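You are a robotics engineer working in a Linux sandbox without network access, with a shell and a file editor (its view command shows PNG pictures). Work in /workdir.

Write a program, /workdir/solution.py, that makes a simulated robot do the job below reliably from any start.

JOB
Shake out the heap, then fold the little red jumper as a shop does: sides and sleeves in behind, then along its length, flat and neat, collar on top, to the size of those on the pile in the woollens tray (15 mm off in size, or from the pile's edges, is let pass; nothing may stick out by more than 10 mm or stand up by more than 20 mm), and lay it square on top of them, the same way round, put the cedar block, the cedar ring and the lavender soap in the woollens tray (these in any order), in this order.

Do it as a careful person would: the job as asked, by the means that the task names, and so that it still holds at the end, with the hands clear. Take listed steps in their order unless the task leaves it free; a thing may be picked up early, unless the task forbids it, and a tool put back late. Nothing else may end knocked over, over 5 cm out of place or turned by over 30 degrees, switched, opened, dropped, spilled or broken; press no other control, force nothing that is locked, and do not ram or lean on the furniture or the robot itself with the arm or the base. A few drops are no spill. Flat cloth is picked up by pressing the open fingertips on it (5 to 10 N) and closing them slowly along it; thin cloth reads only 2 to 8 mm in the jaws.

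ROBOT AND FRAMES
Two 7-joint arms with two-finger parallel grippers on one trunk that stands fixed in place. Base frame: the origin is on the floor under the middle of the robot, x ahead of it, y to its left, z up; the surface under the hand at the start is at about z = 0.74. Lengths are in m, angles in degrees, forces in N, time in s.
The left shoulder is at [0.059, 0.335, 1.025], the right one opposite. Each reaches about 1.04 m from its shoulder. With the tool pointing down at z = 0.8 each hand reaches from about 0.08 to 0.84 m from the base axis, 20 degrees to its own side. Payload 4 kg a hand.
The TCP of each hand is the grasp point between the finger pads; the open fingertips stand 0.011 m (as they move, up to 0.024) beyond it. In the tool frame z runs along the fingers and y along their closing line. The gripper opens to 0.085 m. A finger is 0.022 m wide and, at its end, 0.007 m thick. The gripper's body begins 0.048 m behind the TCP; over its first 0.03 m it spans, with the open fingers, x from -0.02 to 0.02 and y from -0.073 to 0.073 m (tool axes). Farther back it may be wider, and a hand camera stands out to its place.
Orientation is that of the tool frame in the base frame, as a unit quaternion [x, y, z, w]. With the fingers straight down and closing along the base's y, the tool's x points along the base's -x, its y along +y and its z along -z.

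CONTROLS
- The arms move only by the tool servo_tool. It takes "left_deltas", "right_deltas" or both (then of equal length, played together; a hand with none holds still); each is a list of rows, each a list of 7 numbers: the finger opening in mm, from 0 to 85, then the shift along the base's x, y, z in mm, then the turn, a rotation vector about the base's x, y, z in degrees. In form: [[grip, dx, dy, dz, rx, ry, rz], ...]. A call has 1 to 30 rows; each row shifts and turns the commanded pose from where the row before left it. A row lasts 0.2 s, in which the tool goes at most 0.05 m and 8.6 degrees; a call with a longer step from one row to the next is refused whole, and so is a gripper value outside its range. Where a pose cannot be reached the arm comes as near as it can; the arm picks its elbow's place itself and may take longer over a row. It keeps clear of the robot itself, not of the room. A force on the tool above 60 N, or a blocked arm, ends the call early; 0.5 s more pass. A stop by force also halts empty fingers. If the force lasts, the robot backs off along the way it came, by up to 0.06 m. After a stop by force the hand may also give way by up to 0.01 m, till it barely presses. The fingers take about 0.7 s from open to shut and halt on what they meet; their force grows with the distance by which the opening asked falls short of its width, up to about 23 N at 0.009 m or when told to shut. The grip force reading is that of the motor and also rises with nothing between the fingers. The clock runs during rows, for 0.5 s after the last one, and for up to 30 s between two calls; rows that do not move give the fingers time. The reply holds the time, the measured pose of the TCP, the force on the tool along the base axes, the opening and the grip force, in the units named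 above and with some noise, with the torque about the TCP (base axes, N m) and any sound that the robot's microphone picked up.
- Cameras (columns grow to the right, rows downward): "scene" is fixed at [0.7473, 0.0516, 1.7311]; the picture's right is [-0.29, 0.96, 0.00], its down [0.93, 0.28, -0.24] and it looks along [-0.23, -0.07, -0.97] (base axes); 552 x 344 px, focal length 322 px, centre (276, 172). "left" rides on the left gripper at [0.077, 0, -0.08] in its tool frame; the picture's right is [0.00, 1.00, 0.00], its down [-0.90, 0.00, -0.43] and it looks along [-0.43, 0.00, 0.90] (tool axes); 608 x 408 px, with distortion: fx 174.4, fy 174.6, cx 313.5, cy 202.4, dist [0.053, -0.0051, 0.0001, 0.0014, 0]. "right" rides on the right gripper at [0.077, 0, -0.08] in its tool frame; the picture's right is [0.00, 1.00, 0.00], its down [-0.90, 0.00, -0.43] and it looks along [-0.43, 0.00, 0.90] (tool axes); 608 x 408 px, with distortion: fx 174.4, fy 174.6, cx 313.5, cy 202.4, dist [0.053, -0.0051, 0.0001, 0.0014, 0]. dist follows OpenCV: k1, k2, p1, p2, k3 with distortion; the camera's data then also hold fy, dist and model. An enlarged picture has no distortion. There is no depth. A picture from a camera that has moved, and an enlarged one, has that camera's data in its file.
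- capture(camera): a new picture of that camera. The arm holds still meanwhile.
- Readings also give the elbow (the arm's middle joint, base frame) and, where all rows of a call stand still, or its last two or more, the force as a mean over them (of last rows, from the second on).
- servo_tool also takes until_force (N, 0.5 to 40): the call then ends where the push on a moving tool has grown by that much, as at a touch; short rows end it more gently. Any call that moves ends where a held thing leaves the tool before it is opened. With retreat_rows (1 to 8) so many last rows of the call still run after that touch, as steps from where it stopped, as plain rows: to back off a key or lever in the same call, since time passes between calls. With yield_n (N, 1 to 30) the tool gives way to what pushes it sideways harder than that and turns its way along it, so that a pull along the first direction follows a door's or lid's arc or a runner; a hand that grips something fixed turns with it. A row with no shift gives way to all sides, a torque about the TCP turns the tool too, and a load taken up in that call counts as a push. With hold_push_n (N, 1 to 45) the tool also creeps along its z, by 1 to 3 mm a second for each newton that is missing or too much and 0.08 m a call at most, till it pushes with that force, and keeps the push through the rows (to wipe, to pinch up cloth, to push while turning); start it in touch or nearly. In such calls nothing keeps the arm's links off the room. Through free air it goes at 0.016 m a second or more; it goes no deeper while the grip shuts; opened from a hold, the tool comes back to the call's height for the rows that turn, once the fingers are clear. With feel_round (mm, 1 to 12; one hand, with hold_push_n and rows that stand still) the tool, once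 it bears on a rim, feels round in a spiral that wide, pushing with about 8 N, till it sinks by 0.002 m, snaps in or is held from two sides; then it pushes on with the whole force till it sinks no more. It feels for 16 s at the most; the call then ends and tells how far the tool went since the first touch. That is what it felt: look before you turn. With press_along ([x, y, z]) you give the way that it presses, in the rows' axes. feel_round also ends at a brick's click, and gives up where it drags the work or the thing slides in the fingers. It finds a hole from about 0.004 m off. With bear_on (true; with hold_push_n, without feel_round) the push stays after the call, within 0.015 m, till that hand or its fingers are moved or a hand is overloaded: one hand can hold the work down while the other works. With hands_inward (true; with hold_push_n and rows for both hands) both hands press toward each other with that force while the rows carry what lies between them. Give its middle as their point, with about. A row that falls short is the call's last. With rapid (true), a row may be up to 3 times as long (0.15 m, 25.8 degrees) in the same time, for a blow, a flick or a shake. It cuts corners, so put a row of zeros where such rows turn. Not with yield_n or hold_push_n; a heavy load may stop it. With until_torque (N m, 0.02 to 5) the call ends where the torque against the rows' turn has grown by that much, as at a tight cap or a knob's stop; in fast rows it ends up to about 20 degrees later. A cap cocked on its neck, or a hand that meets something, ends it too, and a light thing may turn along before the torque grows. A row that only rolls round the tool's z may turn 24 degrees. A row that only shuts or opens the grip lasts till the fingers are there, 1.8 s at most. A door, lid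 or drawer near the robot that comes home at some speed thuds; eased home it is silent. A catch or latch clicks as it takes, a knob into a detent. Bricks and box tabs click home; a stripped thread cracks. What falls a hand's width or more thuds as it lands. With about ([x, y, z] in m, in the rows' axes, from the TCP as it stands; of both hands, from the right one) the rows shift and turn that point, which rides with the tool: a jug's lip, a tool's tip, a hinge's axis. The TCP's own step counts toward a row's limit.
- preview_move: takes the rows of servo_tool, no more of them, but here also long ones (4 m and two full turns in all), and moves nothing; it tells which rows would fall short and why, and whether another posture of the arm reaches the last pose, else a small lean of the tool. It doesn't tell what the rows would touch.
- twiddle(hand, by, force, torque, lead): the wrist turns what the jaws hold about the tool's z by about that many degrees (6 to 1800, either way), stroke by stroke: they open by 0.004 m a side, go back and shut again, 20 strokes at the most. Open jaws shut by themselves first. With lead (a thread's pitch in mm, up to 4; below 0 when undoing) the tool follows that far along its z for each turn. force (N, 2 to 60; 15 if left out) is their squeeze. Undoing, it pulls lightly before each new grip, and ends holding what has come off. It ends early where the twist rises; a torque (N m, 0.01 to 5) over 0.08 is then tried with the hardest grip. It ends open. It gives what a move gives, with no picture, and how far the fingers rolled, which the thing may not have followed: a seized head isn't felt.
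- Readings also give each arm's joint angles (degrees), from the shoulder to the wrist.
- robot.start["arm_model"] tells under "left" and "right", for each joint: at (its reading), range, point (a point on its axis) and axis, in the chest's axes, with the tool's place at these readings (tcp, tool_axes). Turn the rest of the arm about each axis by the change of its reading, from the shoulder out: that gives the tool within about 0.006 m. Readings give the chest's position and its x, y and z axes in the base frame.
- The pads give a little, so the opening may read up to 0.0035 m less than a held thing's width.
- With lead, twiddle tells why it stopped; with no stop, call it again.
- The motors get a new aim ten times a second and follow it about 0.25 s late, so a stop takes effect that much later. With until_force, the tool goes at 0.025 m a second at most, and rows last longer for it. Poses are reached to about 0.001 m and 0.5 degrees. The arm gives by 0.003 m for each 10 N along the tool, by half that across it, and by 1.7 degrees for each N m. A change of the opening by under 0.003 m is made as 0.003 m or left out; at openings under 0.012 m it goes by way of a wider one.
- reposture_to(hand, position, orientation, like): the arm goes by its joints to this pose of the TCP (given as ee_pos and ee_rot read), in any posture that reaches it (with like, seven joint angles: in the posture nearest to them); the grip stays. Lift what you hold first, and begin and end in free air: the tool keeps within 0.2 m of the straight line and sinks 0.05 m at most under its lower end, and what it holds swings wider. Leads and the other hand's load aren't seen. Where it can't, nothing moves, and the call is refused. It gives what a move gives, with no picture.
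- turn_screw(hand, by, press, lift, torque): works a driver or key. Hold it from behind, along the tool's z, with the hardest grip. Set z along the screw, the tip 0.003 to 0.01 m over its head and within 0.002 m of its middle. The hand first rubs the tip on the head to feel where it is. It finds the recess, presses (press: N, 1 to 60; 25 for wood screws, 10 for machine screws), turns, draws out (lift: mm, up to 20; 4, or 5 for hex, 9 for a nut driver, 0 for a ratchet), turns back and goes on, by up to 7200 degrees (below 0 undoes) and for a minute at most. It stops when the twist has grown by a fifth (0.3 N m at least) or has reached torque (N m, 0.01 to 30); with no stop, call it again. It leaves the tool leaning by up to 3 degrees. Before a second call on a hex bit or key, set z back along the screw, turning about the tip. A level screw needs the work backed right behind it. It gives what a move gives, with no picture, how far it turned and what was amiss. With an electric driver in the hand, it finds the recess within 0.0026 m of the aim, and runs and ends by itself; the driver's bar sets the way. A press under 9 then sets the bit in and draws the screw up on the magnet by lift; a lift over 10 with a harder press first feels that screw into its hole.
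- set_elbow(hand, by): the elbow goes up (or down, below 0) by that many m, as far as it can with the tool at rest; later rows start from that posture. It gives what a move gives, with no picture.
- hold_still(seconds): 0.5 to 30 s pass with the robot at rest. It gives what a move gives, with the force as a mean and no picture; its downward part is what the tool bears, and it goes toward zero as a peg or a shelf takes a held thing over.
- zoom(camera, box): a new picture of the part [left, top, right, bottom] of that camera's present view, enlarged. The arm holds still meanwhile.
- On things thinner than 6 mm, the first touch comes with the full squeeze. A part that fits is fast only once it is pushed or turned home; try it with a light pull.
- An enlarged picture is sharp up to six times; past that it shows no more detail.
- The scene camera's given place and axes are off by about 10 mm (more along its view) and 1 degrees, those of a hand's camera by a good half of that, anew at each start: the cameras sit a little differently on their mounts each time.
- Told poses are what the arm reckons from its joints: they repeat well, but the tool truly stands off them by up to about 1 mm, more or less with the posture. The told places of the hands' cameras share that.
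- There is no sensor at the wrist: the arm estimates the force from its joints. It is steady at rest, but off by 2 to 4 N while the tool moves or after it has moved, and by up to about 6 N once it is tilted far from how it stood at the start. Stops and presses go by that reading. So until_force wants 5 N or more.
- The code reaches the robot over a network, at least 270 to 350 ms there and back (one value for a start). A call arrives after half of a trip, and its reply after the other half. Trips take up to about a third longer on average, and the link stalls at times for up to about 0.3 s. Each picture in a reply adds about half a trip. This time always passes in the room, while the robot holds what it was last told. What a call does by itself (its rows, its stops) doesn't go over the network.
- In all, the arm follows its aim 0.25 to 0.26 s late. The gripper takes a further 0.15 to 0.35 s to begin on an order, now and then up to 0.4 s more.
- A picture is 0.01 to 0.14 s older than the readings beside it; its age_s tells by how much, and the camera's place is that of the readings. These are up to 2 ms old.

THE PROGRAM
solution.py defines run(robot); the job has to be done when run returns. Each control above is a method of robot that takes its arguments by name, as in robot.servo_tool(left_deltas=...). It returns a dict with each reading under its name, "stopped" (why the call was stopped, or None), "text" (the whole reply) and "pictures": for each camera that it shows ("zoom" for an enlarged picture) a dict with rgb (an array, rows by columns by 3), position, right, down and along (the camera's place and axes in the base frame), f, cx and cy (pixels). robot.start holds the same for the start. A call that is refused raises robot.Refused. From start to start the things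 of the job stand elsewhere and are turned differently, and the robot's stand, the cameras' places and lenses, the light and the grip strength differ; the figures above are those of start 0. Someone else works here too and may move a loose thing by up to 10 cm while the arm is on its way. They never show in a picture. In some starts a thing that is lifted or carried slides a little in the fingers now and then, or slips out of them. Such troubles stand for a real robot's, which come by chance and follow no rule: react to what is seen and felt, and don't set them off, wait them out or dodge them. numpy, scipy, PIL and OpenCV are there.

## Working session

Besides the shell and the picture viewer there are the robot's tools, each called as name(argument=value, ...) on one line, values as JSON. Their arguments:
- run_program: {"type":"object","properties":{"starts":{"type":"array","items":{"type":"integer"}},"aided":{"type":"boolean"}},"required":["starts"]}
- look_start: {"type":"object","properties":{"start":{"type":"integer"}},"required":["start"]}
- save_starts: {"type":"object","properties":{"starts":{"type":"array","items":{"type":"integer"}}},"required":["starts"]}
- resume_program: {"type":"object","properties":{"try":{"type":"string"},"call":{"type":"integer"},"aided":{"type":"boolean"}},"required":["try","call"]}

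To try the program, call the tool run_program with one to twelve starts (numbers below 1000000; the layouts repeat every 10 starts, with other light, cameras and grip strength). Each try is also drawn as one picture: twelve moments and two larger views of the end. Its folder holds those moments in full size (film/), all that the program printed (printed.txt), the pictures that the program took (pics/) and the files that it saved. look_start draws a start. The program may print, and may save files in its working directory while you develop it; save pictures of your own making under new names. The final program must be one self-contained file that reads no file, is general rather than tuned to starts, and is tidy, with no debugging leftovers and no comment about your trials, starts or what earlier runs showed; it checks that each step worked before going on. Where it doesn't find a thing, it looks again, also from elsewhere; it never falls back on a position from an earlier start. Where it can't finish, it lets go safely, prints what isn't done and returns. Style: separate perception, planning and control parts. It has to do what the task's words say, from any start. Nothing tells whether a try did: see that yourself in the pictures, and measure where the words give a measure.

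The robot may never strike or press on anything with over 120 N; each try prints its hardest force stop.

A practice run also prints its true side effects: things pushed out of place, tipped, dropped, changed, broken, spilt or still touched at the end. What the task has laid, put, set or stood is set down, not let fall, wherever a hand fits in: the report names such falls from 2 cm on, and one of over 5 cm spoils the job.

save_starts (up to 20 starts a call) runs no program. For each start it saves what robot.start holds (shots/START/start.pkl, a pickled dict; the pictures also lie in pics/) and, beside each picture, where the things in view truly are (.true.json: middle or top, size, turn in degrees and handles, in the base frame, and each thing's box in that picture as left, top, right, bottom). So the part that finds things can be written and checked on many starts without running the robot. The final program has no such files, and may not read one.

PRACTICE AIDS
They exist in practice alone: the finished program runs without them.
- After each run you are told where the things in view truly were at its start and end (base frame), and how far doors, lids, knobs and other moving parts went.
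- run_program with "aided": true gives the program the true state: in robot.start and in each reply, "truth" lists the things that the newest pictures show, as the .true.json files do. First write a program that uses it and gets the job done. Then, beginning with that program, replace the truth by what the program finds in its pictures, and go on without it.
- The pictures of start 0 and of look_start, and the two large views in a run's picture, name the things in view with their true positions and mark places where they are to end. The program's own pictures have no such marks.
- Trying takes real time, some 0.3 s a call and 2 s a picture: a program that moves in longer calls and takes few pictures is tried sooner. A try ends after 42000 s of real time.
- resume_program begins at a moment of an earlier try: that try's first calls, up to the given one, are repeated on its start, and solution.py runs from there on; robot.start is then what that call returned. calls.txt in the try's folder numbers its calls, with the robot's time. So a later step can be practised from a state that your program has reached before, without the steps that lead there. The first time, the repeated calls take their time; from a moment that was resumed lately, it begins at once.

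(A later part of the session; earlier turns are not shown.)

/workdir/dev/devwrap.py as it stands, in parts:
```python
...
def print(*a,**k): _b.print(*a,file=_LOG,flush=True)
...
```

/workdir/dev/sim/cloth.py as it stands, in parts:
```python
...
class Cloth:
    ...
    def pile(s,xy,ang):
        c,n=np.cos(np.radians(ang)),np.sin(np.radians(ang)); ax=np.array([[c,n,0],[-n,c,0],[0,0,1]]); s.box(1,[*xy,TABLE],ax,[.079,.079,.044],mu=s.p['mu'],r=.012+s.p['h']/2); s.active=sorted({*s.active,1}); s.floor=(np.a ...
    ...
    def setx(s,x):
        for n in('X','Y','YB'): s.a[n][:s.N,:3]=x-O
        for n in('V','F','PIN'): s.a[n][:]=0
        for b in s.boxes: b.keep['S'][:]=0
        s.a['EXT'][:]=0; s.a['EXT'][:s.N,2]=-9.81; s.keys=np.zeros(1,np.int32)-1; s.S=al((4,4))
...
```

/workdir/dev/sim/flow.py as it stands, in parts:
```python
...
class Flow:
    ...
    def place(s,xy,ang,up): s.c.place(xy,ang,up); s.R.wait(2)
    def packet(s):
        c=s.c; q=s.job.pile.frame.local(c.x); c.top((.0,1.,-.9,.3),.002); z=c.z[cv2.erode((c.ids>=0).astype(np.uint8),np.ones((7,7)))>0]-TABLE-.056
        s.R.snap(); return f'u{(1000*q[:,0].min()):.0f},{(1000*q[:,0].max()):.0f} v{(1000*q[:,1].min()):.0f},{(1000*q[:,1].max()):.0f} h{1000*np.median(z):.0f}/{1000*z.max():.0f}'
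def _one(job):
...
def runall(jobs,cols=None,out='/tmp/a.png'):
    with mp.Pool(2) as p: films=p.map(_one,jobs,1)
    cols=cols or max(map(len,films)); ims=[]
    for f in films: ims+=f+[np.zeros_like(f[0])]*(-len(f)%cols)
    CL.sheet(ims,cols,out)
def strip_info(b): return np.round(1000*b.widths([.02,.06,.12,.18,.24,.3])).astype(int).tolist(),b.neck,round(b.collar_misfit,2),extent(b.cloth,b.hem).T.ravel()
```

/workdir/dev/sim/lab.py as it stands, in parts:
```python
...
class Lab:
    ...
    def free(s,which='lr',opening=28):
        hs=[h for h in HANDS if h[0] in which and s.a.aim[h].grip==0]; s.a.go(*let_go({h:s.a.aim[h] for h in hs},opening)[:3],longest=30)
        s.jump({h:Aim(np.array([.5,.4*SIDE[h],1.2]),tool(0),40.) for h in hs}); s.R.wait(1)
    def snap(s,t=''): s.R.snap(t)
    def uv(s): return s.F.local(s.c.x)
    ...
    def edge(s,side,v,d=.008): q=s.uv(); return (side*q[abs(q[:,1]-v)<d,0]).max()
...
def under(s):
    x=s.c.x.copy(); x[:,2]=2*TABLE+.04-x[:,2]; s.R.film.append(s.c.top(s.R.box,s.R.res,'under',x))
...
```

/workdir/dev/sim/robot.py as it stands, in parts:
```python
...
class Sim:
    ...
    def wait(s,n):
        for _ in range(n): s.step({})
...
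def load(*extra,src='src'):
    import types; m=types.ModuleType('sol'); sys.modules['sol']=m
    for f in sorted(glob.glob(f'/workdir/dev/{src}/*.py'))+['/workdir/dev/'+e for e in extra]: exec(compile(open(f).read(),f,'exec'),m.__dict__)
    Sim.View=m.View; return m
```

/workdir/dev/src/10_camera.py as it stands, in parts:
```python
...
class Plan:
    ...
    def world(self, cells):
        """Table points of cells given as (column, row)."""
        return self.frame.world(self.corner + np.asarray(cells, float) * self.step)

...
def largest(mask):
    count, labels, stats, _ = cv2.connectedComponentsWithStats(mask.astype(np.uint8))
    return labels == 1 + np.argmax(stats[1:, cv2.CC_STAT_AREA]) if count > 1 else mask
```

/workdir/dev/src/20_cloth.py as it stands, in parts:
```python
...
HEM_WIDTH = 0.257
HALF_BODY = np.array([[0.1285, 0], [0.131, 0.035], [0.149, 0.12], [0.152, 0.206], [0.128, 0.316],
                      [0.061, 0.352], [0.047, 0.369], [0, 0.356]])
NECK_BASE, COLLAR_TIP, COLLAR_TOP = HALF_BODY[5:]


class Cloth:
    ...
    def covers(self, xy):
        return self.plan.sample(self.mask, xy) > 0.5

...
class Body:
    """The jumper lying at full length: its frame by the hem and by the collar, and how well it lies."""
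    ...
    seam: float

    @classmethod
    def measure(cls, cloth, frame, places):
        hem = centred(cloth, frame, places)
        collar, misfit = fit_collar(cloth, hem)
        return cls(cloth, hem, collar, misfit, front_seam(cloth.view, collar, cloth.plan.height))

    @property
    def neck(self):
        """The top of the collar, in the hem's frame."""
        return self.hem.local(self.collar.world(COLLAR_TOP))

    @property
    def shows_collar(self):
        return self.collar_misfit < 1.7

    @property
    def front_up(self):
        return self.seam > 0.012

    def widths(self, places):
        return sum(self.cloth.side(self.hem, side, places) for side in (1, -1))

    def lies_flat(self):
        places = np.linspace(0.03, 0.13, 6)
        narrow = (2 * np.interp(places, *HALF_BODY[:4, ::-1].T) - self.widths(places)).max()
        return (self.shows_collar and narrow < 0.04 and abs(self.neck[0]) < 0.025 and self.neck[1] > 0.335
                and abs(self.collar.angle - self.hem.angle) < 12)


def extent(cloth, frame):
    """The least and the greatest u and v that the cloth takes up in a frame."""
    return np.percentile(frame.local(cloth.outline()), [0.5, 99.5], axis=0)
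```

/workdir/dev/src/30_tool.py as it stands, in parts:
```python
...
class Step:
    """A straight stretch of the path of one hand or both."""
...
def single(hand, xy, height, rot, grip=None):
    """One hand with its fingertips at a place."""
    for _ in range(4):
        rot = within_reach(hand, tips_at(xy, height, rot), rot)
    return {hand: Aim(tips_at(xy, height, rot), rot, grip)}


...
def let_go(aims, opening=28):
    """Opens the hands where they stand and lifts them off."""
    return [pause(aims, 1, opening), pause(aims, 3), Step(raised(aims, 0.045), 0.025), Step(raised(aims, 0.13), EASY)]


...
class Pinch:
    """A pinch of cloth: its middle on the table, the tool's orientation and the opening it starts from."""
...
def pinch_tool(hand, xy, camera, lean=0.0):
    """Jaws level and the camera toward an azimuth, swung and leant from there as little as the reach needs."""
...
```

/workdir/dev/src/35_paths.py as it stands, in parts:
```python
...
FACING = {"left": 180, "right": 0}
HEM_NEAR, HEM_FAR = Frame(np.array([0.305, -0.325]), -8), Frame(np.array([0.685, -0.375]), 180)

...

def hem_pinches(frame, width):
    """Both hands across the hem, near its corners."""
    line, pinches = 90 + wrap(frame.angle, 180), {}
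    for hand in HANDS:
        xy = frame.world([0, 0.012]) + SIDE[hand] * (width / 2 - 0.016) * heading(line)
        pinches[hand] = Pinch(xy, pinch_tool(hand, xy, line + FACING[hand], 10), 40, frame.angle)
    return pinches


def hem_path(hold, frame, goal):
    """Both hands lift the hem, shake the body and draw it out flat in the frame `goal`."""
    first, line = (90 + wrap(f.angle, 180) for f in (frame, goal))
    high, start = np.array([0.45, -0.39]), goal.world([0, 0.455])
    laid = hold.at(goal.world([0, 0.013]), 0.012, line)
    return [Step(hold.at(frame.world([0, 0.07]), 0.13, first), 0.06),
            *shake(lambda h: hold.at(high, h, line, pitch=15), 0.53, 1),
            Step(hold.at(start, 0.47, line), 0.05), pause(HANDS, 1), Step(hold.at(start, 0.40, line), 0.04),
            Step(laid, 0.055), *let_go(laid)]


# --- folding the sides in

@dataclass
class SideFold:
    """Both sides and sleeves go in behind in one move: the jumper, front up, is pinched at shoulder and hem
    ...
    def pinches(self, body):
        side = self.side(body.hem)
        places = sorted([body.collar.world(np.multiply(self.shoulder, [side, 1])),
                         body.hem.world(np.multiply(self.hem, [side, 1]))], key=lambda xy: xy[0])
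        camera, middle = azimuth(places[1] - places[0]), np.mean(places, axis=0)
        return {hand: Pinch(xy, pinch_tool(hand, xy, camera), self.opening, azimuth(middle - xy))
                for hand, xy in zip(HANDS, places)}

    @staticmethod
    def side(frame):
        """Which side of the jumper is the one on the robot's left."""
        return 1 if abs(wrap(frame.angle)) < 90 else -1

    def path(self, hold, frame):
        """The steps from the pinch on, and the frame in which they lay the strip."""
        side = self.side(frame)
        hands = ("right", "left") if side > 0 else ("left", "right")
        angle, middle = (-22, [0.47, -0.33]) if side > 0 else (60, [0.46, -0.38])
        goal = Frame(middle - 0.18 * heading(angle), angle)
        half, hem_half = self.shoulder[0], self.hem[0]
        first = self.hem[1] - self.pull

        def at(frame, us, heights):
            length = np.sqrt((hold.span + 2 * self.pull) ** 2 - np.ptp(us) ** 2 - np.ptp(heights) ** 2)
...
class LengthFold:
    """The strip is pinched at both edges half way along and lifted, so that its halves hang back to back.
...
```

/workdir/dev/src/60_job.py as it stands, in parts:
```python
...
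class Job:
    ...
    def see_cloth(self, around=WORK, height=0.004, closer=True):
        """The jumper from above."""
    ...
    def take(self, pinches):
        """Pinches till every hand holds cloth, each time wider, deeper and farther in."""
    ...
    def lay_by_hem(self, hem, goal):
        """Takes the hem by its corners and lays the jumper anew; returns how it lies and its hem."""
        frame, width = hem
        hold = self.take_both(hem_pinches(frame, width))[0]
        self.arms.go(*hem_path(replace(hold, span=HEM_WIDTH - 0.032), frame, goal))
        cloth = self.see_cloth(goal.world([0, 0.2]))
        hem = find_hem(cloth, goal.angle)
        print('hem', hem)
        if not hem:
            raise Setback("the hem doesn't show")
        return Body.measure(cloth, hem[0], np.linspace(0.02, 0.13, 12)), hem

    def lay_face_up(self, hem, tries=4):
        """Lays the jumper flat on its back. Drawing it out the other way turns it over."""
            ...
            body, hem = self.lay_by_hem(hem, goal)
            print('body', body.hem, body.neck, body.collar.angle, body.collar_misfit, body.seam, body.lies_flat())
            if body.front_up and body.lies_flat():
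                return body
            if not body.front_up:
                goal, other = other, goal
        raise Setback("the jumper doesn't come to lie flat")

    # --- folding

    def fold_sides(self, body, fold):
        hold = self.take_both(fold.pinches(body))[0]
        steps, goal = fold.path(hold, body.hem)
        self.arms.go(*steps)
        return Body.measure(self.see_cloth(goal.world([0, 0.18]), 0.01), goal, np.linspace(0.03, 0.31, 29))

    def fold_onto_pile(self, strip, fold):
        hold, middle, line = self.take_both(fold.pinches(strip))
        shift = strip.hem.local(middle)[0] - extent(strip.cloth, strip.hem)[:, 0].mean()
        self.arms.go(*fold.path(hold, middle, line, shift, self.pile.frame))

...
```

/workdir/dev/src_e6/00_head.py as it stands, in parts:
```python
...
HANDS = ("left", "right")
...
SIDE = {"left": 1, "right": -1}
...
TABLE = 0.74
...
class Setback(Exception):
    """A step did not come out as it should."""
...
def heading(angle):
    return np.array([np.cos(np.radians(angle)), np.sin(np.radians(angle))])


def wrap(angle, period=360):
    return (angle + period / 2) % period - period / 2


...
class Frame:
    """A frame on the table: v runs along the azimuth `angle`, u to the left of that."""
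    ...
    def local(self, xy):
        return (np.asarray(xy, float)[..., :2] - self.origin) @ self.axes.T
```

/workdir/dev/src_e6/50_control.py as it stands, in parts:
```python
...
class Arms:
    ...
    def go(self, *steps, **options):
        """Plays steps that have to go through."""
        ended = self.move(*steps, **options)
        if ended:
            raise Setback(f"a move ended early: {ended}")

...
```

View /tmp/b.png

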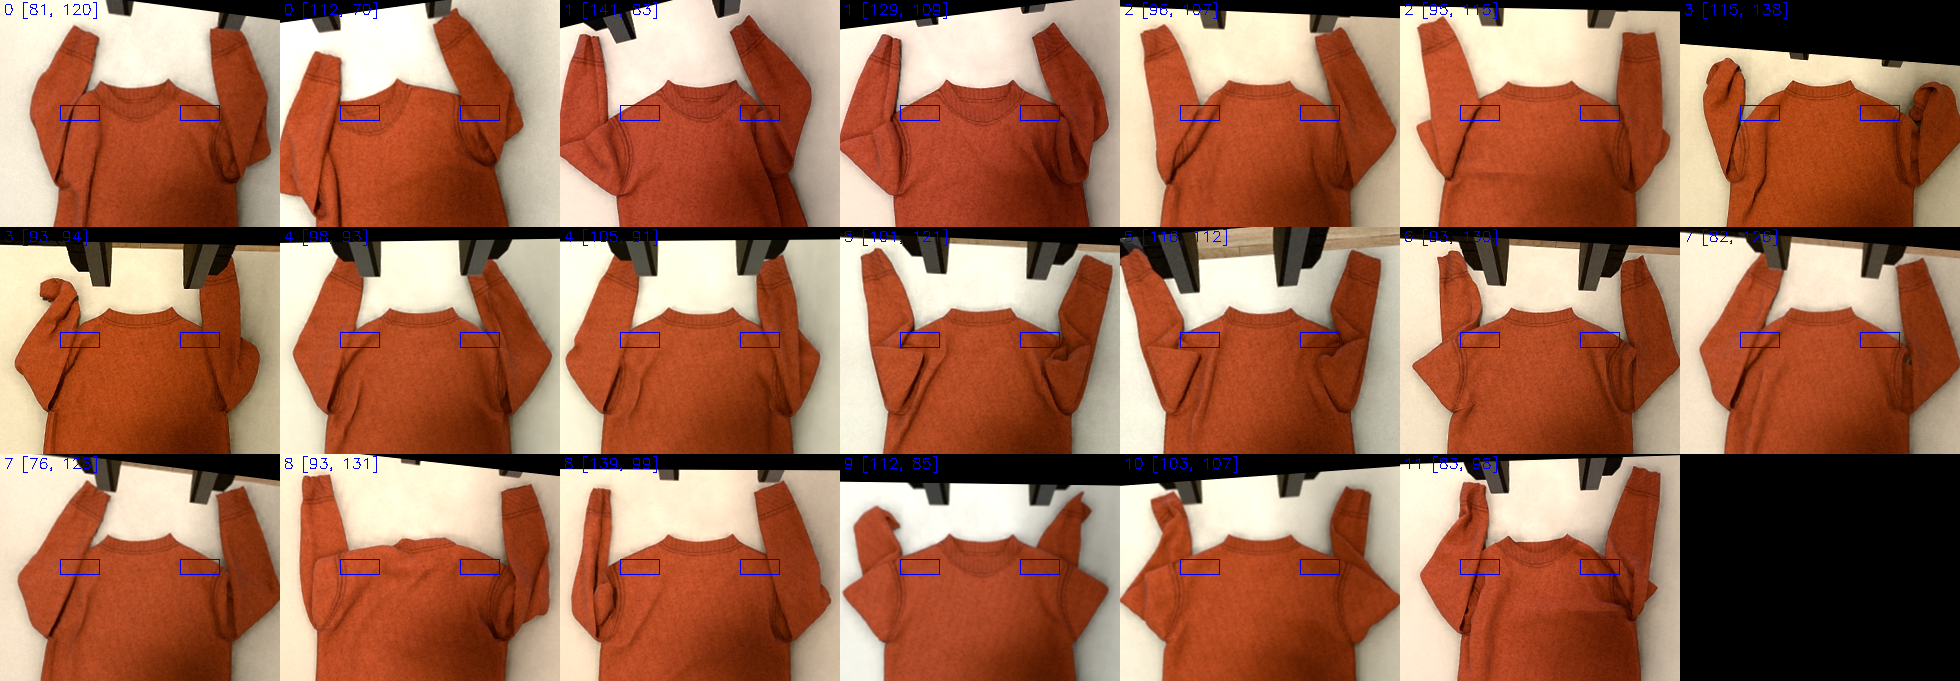

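```bash
cd /workdir/dev; python - <<'E'
p='src/20_cloth.py'; s=open(p).read()
s=s.replace('''

def extent(''','''
    @property
    def left(self):
        """Which side of the jumper, +1 or -1, is the one on the robot's left."""
        return 1 if abs(wrap(self.hem.angle)) < 90 else -1

    def shoulder_bare(self):
        """Whether no sleeve lies on or under the left shoulder."""
        us = np.linspace(0.075, 0.118, 12)
        beyond = np.c_[self.left * us, np.interp(us, *HALF_BODY[5:3:-1].T) + 0.016]
        return not self.cloth.covers(self.collar.world(beyond)).any()

    def trailing_sleeve(self):
        """A place on the left sleeve where it trails past the shoulder, or None."""
        us = np.arange(0.055, 0.3, 0.001)
        for v in (0.395, 0.38, 0.365, 0.35):
            places = self.collar.world(np.c_[self.left * us, 0 * us + v])
            run = largest(self.cloth.covers(places)[None])[0]
            if run.sum() > 20:
                return places[run].mean(0)
        return None


def extent(''')
open(p,'w').write(s)
p='src/35_paths.py'; s=open(p).read()
s=s.replace("Frame(np.array([0.685, -0.375]), 180)","Frame(np.array([0.68, -0.39]), 180)")
s=s.replace('''

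# --- folding the sides in
''','''

def sleeve_plan(body, xy):
    """The hand, the pinch and the path that slide the left sleeve out from the shoulder."""
    hand = "right" if body.left > 0 else "left"
    pinch = Pinch(xy, pinch_tool(hand, xy, wrap(body.collar.angle, 180)), 70, body.collar.angle + 180)
    slide = [Step(single(hand, body.collar.world([body.left * u, v]), height, pinch.rot), 0.035)
             for u, v, height in ((0.2, 0.385, 0.02), (0.26, 0.345, 0.03))]
    return hand, pinch, slide + let_go(slide[-1].aims, 50)


# --- folding the sides in
''')
s=s.replace("side = self.side(body.hem)","side = body.left").replace('''    @staticmethod
    def side(frame):
        """Which side of the jumper is the one on the robot's left."""
        return 1 if abs(wrap(frame.angle)) < 90 else -1

''','').replace('''    def path(self, hold, frame):
        """The steps from the pinch on, and the frame in which they lay the strip."""
        side = self.side(frame)''','''    def path(self, hold, body):
        """The steps from the pinch on, and the frame in which they lay the strip."""
        frame, side = body.hem, body.left''')
a=s.index('def hem_pinches'); b=s.index('def hem_path')
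s=s[:a]+'''def hem_pinches(frame, width, depth=0.003, opening=32):
    """Both hands across the hem, near its corners; a shallow pinch leaves the hem flat when it is let go."""
    line, pinches = 90 + wrap(frame.angle, 180), {}
    for hand in HANDS:
        xy = frame.world([0, depth]) + SIDE[hand] * (width / 2 - 0.014) * heading(line)
        pinches[hand] = Pinch(xy, pinch_tool(hand, xy, line + FACING[hand], 10), opening, frame.angle)
    return pinches


'''+s[b:]
open(p,'w').write(s)
p='src/60_job.py'; s=open(p).read()
s=s.replace("fold.path(hold, body.hem)","fold.path(hold, body)").replace("span=HEM_WIDTH - 0.032","span=HEM_WIDTH - 0.024")
s=s.replace("Body.measure(cloth, hem[0], np.linspace(0.02, 0.13, 12))","Body.measure(cloth, hem[0], BELOW_ARMS)").replace("np.linspace(0.03, 0.31, 29))","WHOLE_LENGTH)")
s=s.replace('''    # --- folding
''','''    def bare_shoulder(self, body):
        """Slides the left sleeve away from where the shoulder is to be pinched."""
        for _ in range(3):
            if body.shoulder_bare():
                return body
            xy = body.trailing_sleeve()
            if xy is None:
                break
            hand, pinch, path = sleeve_plan(body, xy)
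            self.take({hand: pinch})
            self.arms.go(*path)
            body = Body.measure(self.see_cloth(body.hem.world([0, 0.2])), body.hem, BELOW_ARMS)
            print('sleeve', body.hem, body.neck, body.collar.angle, body.collar_misfit, body.seam, body.lies_flat())
        raise Setback("a sleeve stays on the shoulder")

    # --- folding
''')
open(p,'w').write(s)
p='src/20_cloth.py'; s=open(p).read()
s=s.replace("NECK_BASE, COLLAR_TIP, COLLAR_TOP = HALF_BODY[5:]\n","NECK_BASE, COLLAR_TIP, COLLAR_TOP = HALF_BODY[5:]\nBELOW_ARMS, WHOLE_LENGTH = np.linspace(0.02, 0.13, 12), np.linspace(0.03, 0.31, 29)\n")
s=s.replace("self.neck[1] > 0.335","self.neck[1] > 0.31")
open(p,'w').write(s)
E
cat > sim/f1.py <<'E'
from flow import *
def full(L,up,ang=0,J={},K={}):
    L.place([.36,-.5],ang,up); j=L.job
    body=j.bare_shoulder(j.lay_face_up((Frame(np.array([.36,-.5]),ang),.257)))
    st=j.fold_sides(body,SideFold(**J)); L.log.append(str(strip_info(st)))
    L.c.pile(j.pile.frame.origin,j.pile.frame.angle); j.fold_onto_pile(st,LengthFold(**K)); return L.packet()
if __name__=='__main__': runall([(full,dict(up=True)),(full,dict(up=False)),(full,dict(up=True,ang=8)),(full,dict(up=False,ang=-8))])
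E
cd sim; OMP_NUM_THREADS=1 python f1.py
```

```text
full {'up': True} u-116,98 v-111,84 h26/47 (32s) 
    hem (Frame(origin=array([ 0.305, -0.323]), angle=-7.888349444887865), 0.2513786983815455) 
    body Frame(origin=array([ 0.302, -0.324]), angle=np.float64(-7.522528764739012)) [0.006 0.351] -5.466032166004741 0.16097720339894295 0.03 True 
    sleeve Frame(origin=array([ 0.302, -0.324]), angle=np.float64(-7.12319781175747)) [0.004 0.351] -5.701939677878796 0.14711743593215942 0.03 True 
    ([143, 150, 156, 166, 173, 183], array([0.005, 0.345]), np.float64(0.3), array([-0.09 ,  0.096, -0.005,  0.357]))
full {'up': False} u-102,94 v-112,116 h27/63 (35s) 
    hem (Frame(origin=array([ 0.305, -0.325]), angle=-7.209961845615837), 0.25098456127817903) 
    body Frame(origin=array([ 0.302, -0.325]), angle=np.float64(-6.951600654646704)) [0.003 0.351] -6.303961051582904 0.13151465728878975 0.0 True 
    hem (Frame(origin=array([ 0.701, -0.389]), angle=-180.34104227885888), 0.2520044642461716) 
    body Frame(origin=array([ 0.703, -0.39 ]), angle=np.float64(-180.56800753136193)) [0.002 0.352] -180.01127183767358 0.1340850666165352 0.03 True 
    ([151, 156, 165, 169, 179, 185], array([0.002, 0.342]), np.float64(0.53), array([-0.095,  0.09 , -0.007,  0.356]))
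full {'up': True, 'ang': 8} u-115,89 v-111,164 h21/50 (32s) 
    hem (Frame(origin=array([ 0.305, -0.323]), angle=-7.888349444887865), 0.2513786983815455) 
    body Frame(origin=array([ 0.302, -0.324]), angle=np.float64(-6.83579590233909)) [0.002 0.352] -6.212702732209026 0.13067786023020744 0.03 True 
    sleeve Frame(origin=array([ 0.302, -0.324]), angle=np.float64(-6.929506006655973)) [0.002 0.352] -6.2595857679943885 0.12446651235222816 0.03 True 
    ([150, 154, 158, 162, 166, 181], array([0.009, 0.337]), np.float64(0.24), array([-0.083,  0.098, -0.005,  0.352]))
full {'up': False, 'ang': -8} u-104,124 v-109,117 h30/55 (51s) 
    hem (Frame(origin=array([ 0.306, -0.323]), angle=-7.549421768263272), 0.2511772282672138) 
    body Frame(origin=array([ 0.303, -0.324]), angle=np.float64(-7.40865854599832)) [0.005 0.35 ] -5.794998212069579 0.14197582006454468 0.0 True 
    hem (Frame(origin=array([ 0.703, -0.391]), angle=-180.34104227885885), 0.2520044642461716) 
    body Frame(origin=array([ 0.704, -0.391]), angle=np.float64(-180.82250861047697)) [0.011 0.354] -175.0512885322601 2.954457577317953 0.03 False 
    hem (Frame(origin=array([ 0.685, -0.384]), angle=-180.68614419783523), 0.25051796342777505) 
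    body Frame(origin=array([ 0.687, -0.385]), angle=np.float64(-180.90303720577847)) [0.002 0.352] -179.89932978377885 0.25438642874360085 0.03 True 
    sleeve Frame(origin=array([ 0.688, -0.384]), angle=np.float64(-180.43464695810692)) [-0.     0.352] -180.21176642115654 0.13277513533830643 0.03 True 
    ([149, 154, 161, 162, 171, 184], array([0.003, 0.339]), np.float64(0.22), array([-0.092,  0.091, -0.002,  0.357]))
```

View /tmp/a.png

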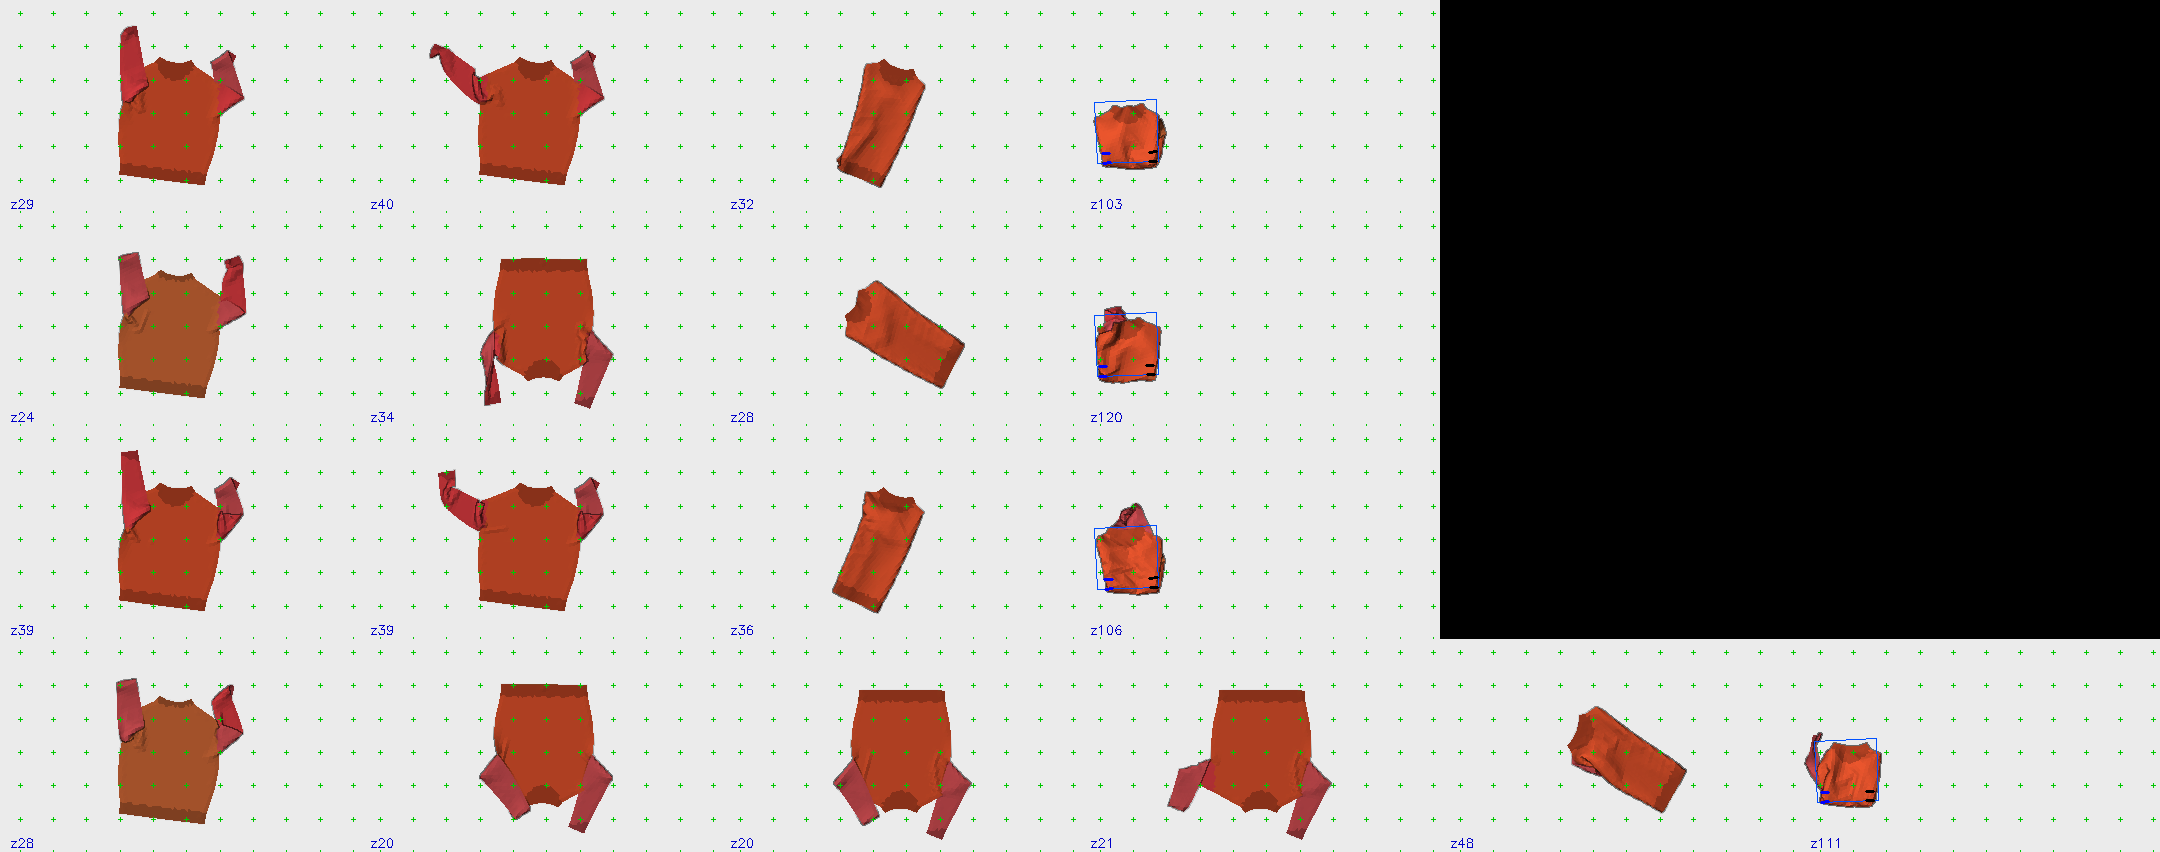

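```bash
cd /workdir/dev/sim; cat > g1.py <<'E'
# flat states with trailing sleeves, left one slid aside
from flow import *
def make(L,k):
    rng=np.random.default_rng(k); up=k%2==0; ang=rng.uniform(-10,10); xy=np.array([.36,-.5])+rng.uniform(-.03,.03,2)
    L.place(xy,ang,up); j=L.job
    body=j.bare_shoulder(j.lay_face_up((Frame(xy,ang),.257)))
    pickle.dump(L.c.x.copy(),open(f'/tmp/flat{k}.pkl','wb')); L.R.film=L.R.film[-1:]; L.log=[]
    st=j.fold_sides(body,SideFold()); q=st.hem.local(L.c.x); x=np.c_[Frame(np.array([.3,-.4]),0).world(q),L.c.x[:,2]]
    pickle.dump(x,open(f'/tmp/strip{k}.pkl','wb')); R=L.R; R.film=[]; R.box=(.26,.70,-.55,-.25); R.res=.0015
    R.film.append(L.c.top(R.box,R.res,str(k),x)); x=x.copy(); x[:,2]=2*TABLE+.04-x[:,2]; R.film.append(L.c.top(R.box,R.res,'under',x))
    return strip_info(st)
if __name__=='__main__':
    runall([(make,dict(k=k)) for k in range(10)],2)
    im=cv2.imread('/tmp/a.png'); h=im.shape[0]//10; t=[im[i*h:(i+1)*h] for i in range(10)]; cv2.imwrite('/tmp/a.png',np.vstack([np.hstack(t[:5]),np.hstack(t[5:])]))
E
OMP_NUM_THREADS=1 python g1.py | cut -c1-220
```

```text
make {'k': 0} ([155, 158, 160, 162, 170, 178], array([0.007, 0.336]), np.float64(0.28), array([-0.085,  0.095, -0.007,  0.349])) (24s)
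make {'k': 1} ([158, 159, 164, 165, 165, 177], array([0.011, 0.337]), np.float64(0.55), array([-0.092,  0.089, -0.007,  0.357])) (33s)
make {'k': 2} ([149, 156, 163, 166, 174, 186], array([0.004, 0.343]), np.float64(0.2), array([-0.093,  0.097, -0.006,  0.355])) (25s)
make {'k': 3} ([154, 160, 168, 175, 186, 202], array([-0.006,  0.346]), np.float64(0.18), array([-0.108,  0.096, -0.004,  0.359])) (38s)
make {'k': 4} ([144, 149, 157, 165, 175, 188], array([0.008, 0.344]), np.float64(0.23), array([-0.092,  0.099, -0.004,  0.355])) (28s)
make {'k': 6} ([153, 157, 163, 170, 176, 188], array([0.009, 0.345]), np.float64(0.23), array([-0.092,  0.1  , -0.006,  0.356])) (23s)
make {'k': 5} ([149, 162, 173, 176, 174, 186], array([-0.011,  0.346]), np.float64(1.02), array([-0.098,  0.091, -0.005,  0.365])) (32s)
make {'k': 8} ([151, 155, 162, 169, 177, 195], array([0.007, 0.344]), np.float64(0.18), array([-0.093,  0.103, -0.005,  0.356])) (23s)
make {'k': 7} ([154, 159, 164, 170, 179, 193], array([-0.01 ,  0.344]), np.float64(0.17), array([-0.101,  0.092, -0.005,  0.357])) (28s)
make {'k': 9} ([153, 155, 161, 165, 170, 206], array([0.008, 0.34 ]), np.float64(1.38), array([-0.101,  0.129, -0.005,  0.358])) (32s)
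```

View /tmp/a.png

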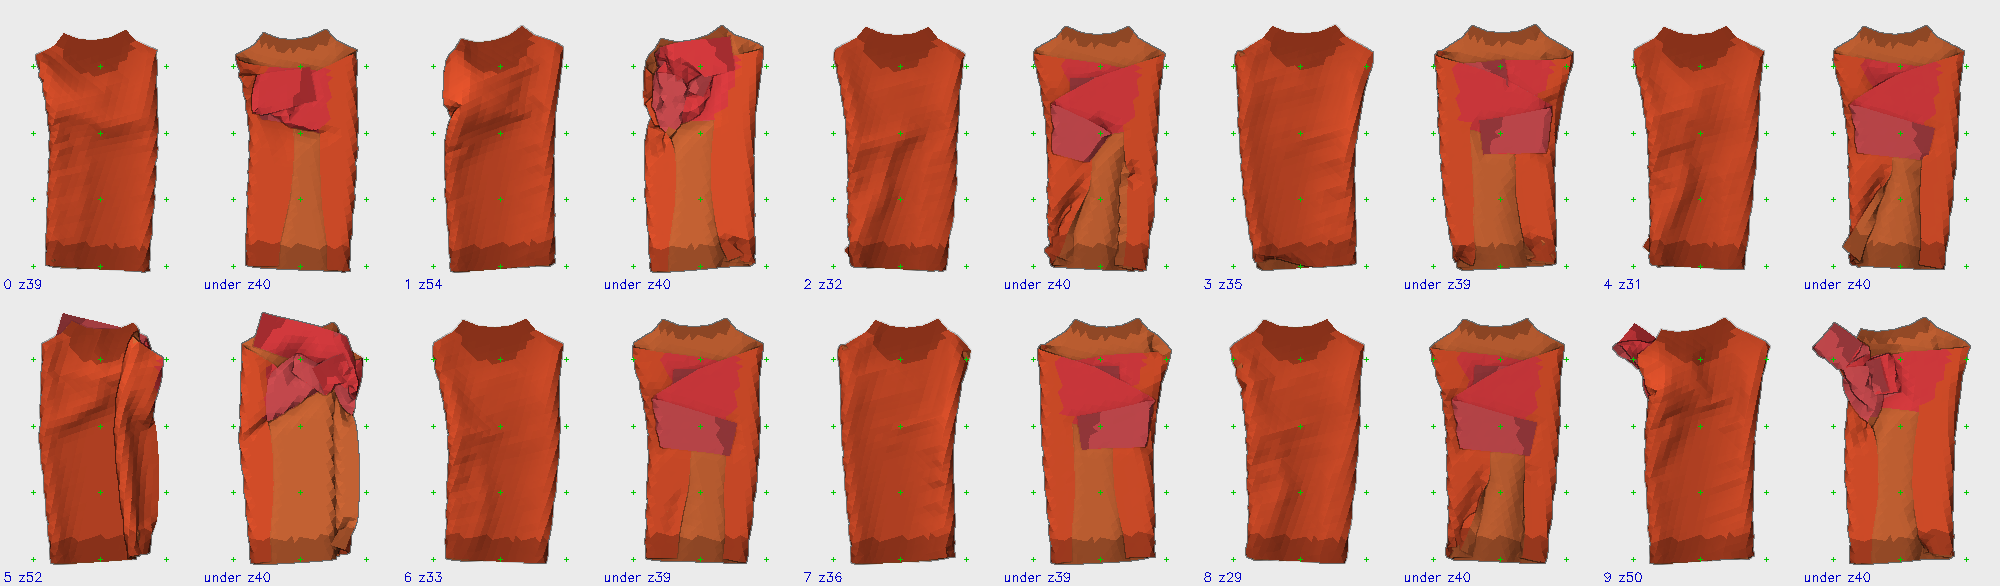

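```bash
cd /workdir/dev/sim; cat > y1.py <<'E'
from lab import *
def strip(L,k):
    L.c.setx(pickle.load(open(f'/tmp/strip{k}.pkl','rb'))); L.R.H.calm=0; L.R.wait(2); L.R.box=(.28,.72,-.56,-.24); L.R.res=.0018
def size(L):
    q=L.uv(); c=L.c; c.top((.0,1.,-.9,.3),.002); z=c.z[cv2.erode((c.ids>=0).astype(np.uint8),np.ones((7,7)))>0]-TABLE
    t=f'{1000*np.ptp(q[:,0]):.0f}x{1000*np.ptp(q[:,1]):.0f} h{1000*np.median(z):.0f}'; L.snap(t); return t+f'/{1000*z.max():.0f}'
def both(L,us,pts,sp=.04): L.go(l=[(us[0],*p) for p in pts],r=[(us[1],*p) for p in pts],speed=sp)
def ridge(L,k,v=.195,op=70,inset=.014):
    strip(L,k); us=L.edge(1,v)-inset,-L.edge(-1,v)+inset; L.pinch(l=(us[0],v,-90,op),r=(us[1],v,90,op))
    both(L,us,[(v,.23),(.42,.23)]); L.R.wait(3); L.side(0); both(L,us,[(.42,.19),(.33,.14),(.24,.07),(.18,.025)]); L.free(); r=size(L); L.under(); return r
def shoulders(L,jaws,op,inset,v):
    us=np.array([L.edge(1,v)-inset,-L.edge(-1,v)+inset]); cl,cr={'u':(0,0),'v':(-90,90)}[jaws]
    L.pinch(l=(us[0],v,cl,op),r=(us[1],v,cr,op)); return us
def hang(L,k,jaws='u',op=44,inset=.012,v=.305):
    strip(L,k); us=shoulders(L,jaws,op,inset,v)
    both(L,us,[(.27,.13),(.17,.26),(.1,.36),(.40,.36)]); L.R.wait(3); L.side(0)
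    both(L,us,[(.40,.30),(.2,.16),(.16,.125),(.31,.025)]); L.free(); r=size(L); L.under(); return r
def spath(L,k,jaws='u',op=44,inset=.012,v=.305,h=.13):
    strip(L,k); us=shoulders(L,jaws,op,inset,v); L.R.box=(-.05,.39,-.56,-.24)
    both(L,us,[(.22,.7*h),(.1,h),(-.1,h),(-.2,h)]); L.R.wait(2); L.snap(); 
    both(L,us,[(-.17,.125),(-.03,.025)]); L.free(); r=size(L); L.under(); return r
if __name__=='__main__':
    runall([(f,dict(k=k)) for k in(2,3,6,7) for f in(ridge,hang,spath)],9)
    im=cv2.imread('/tmp/a.png'); h=im.shape[0]//12; w=im.shape[1]//3; t=[im[i*h:(i+1)*h,:w] for i in range(12)]; cv2.imwrite('/tmp/a.png',np.vstack([np.hstack(t[i:i+3]) for i in range(0,12,3)]))
E
OMP_NUM_THREADS=1 python y1.py
```

```text
ridge {'k': 2} 185x180 h24/45 (8s)
hang {'k': 2} 239x188 h17/42 (9s)
spath {'k': 2} 204x200 h31/43 (8s)
ridge {'k': 3} 202x184 h20/51 (8s)
hang {'k': 3} 243x190 h18/41 (9s)
spath {'k': 3} 219x206 h27/39 (8s)
ridge {'k': 6} 215x188 h21/42 (9s)
hang {'k': 6} 236x190 h22/38 (10s)
spath {'k': 6} 208x194 h31/46 (8s)
ridge {'k': 7} 208x189 h24/45 (9s)
hang {'k': 7} 241x192 h22/47 (10s)
spath {'k': 7} 197x197 h33/47 (8s)
```

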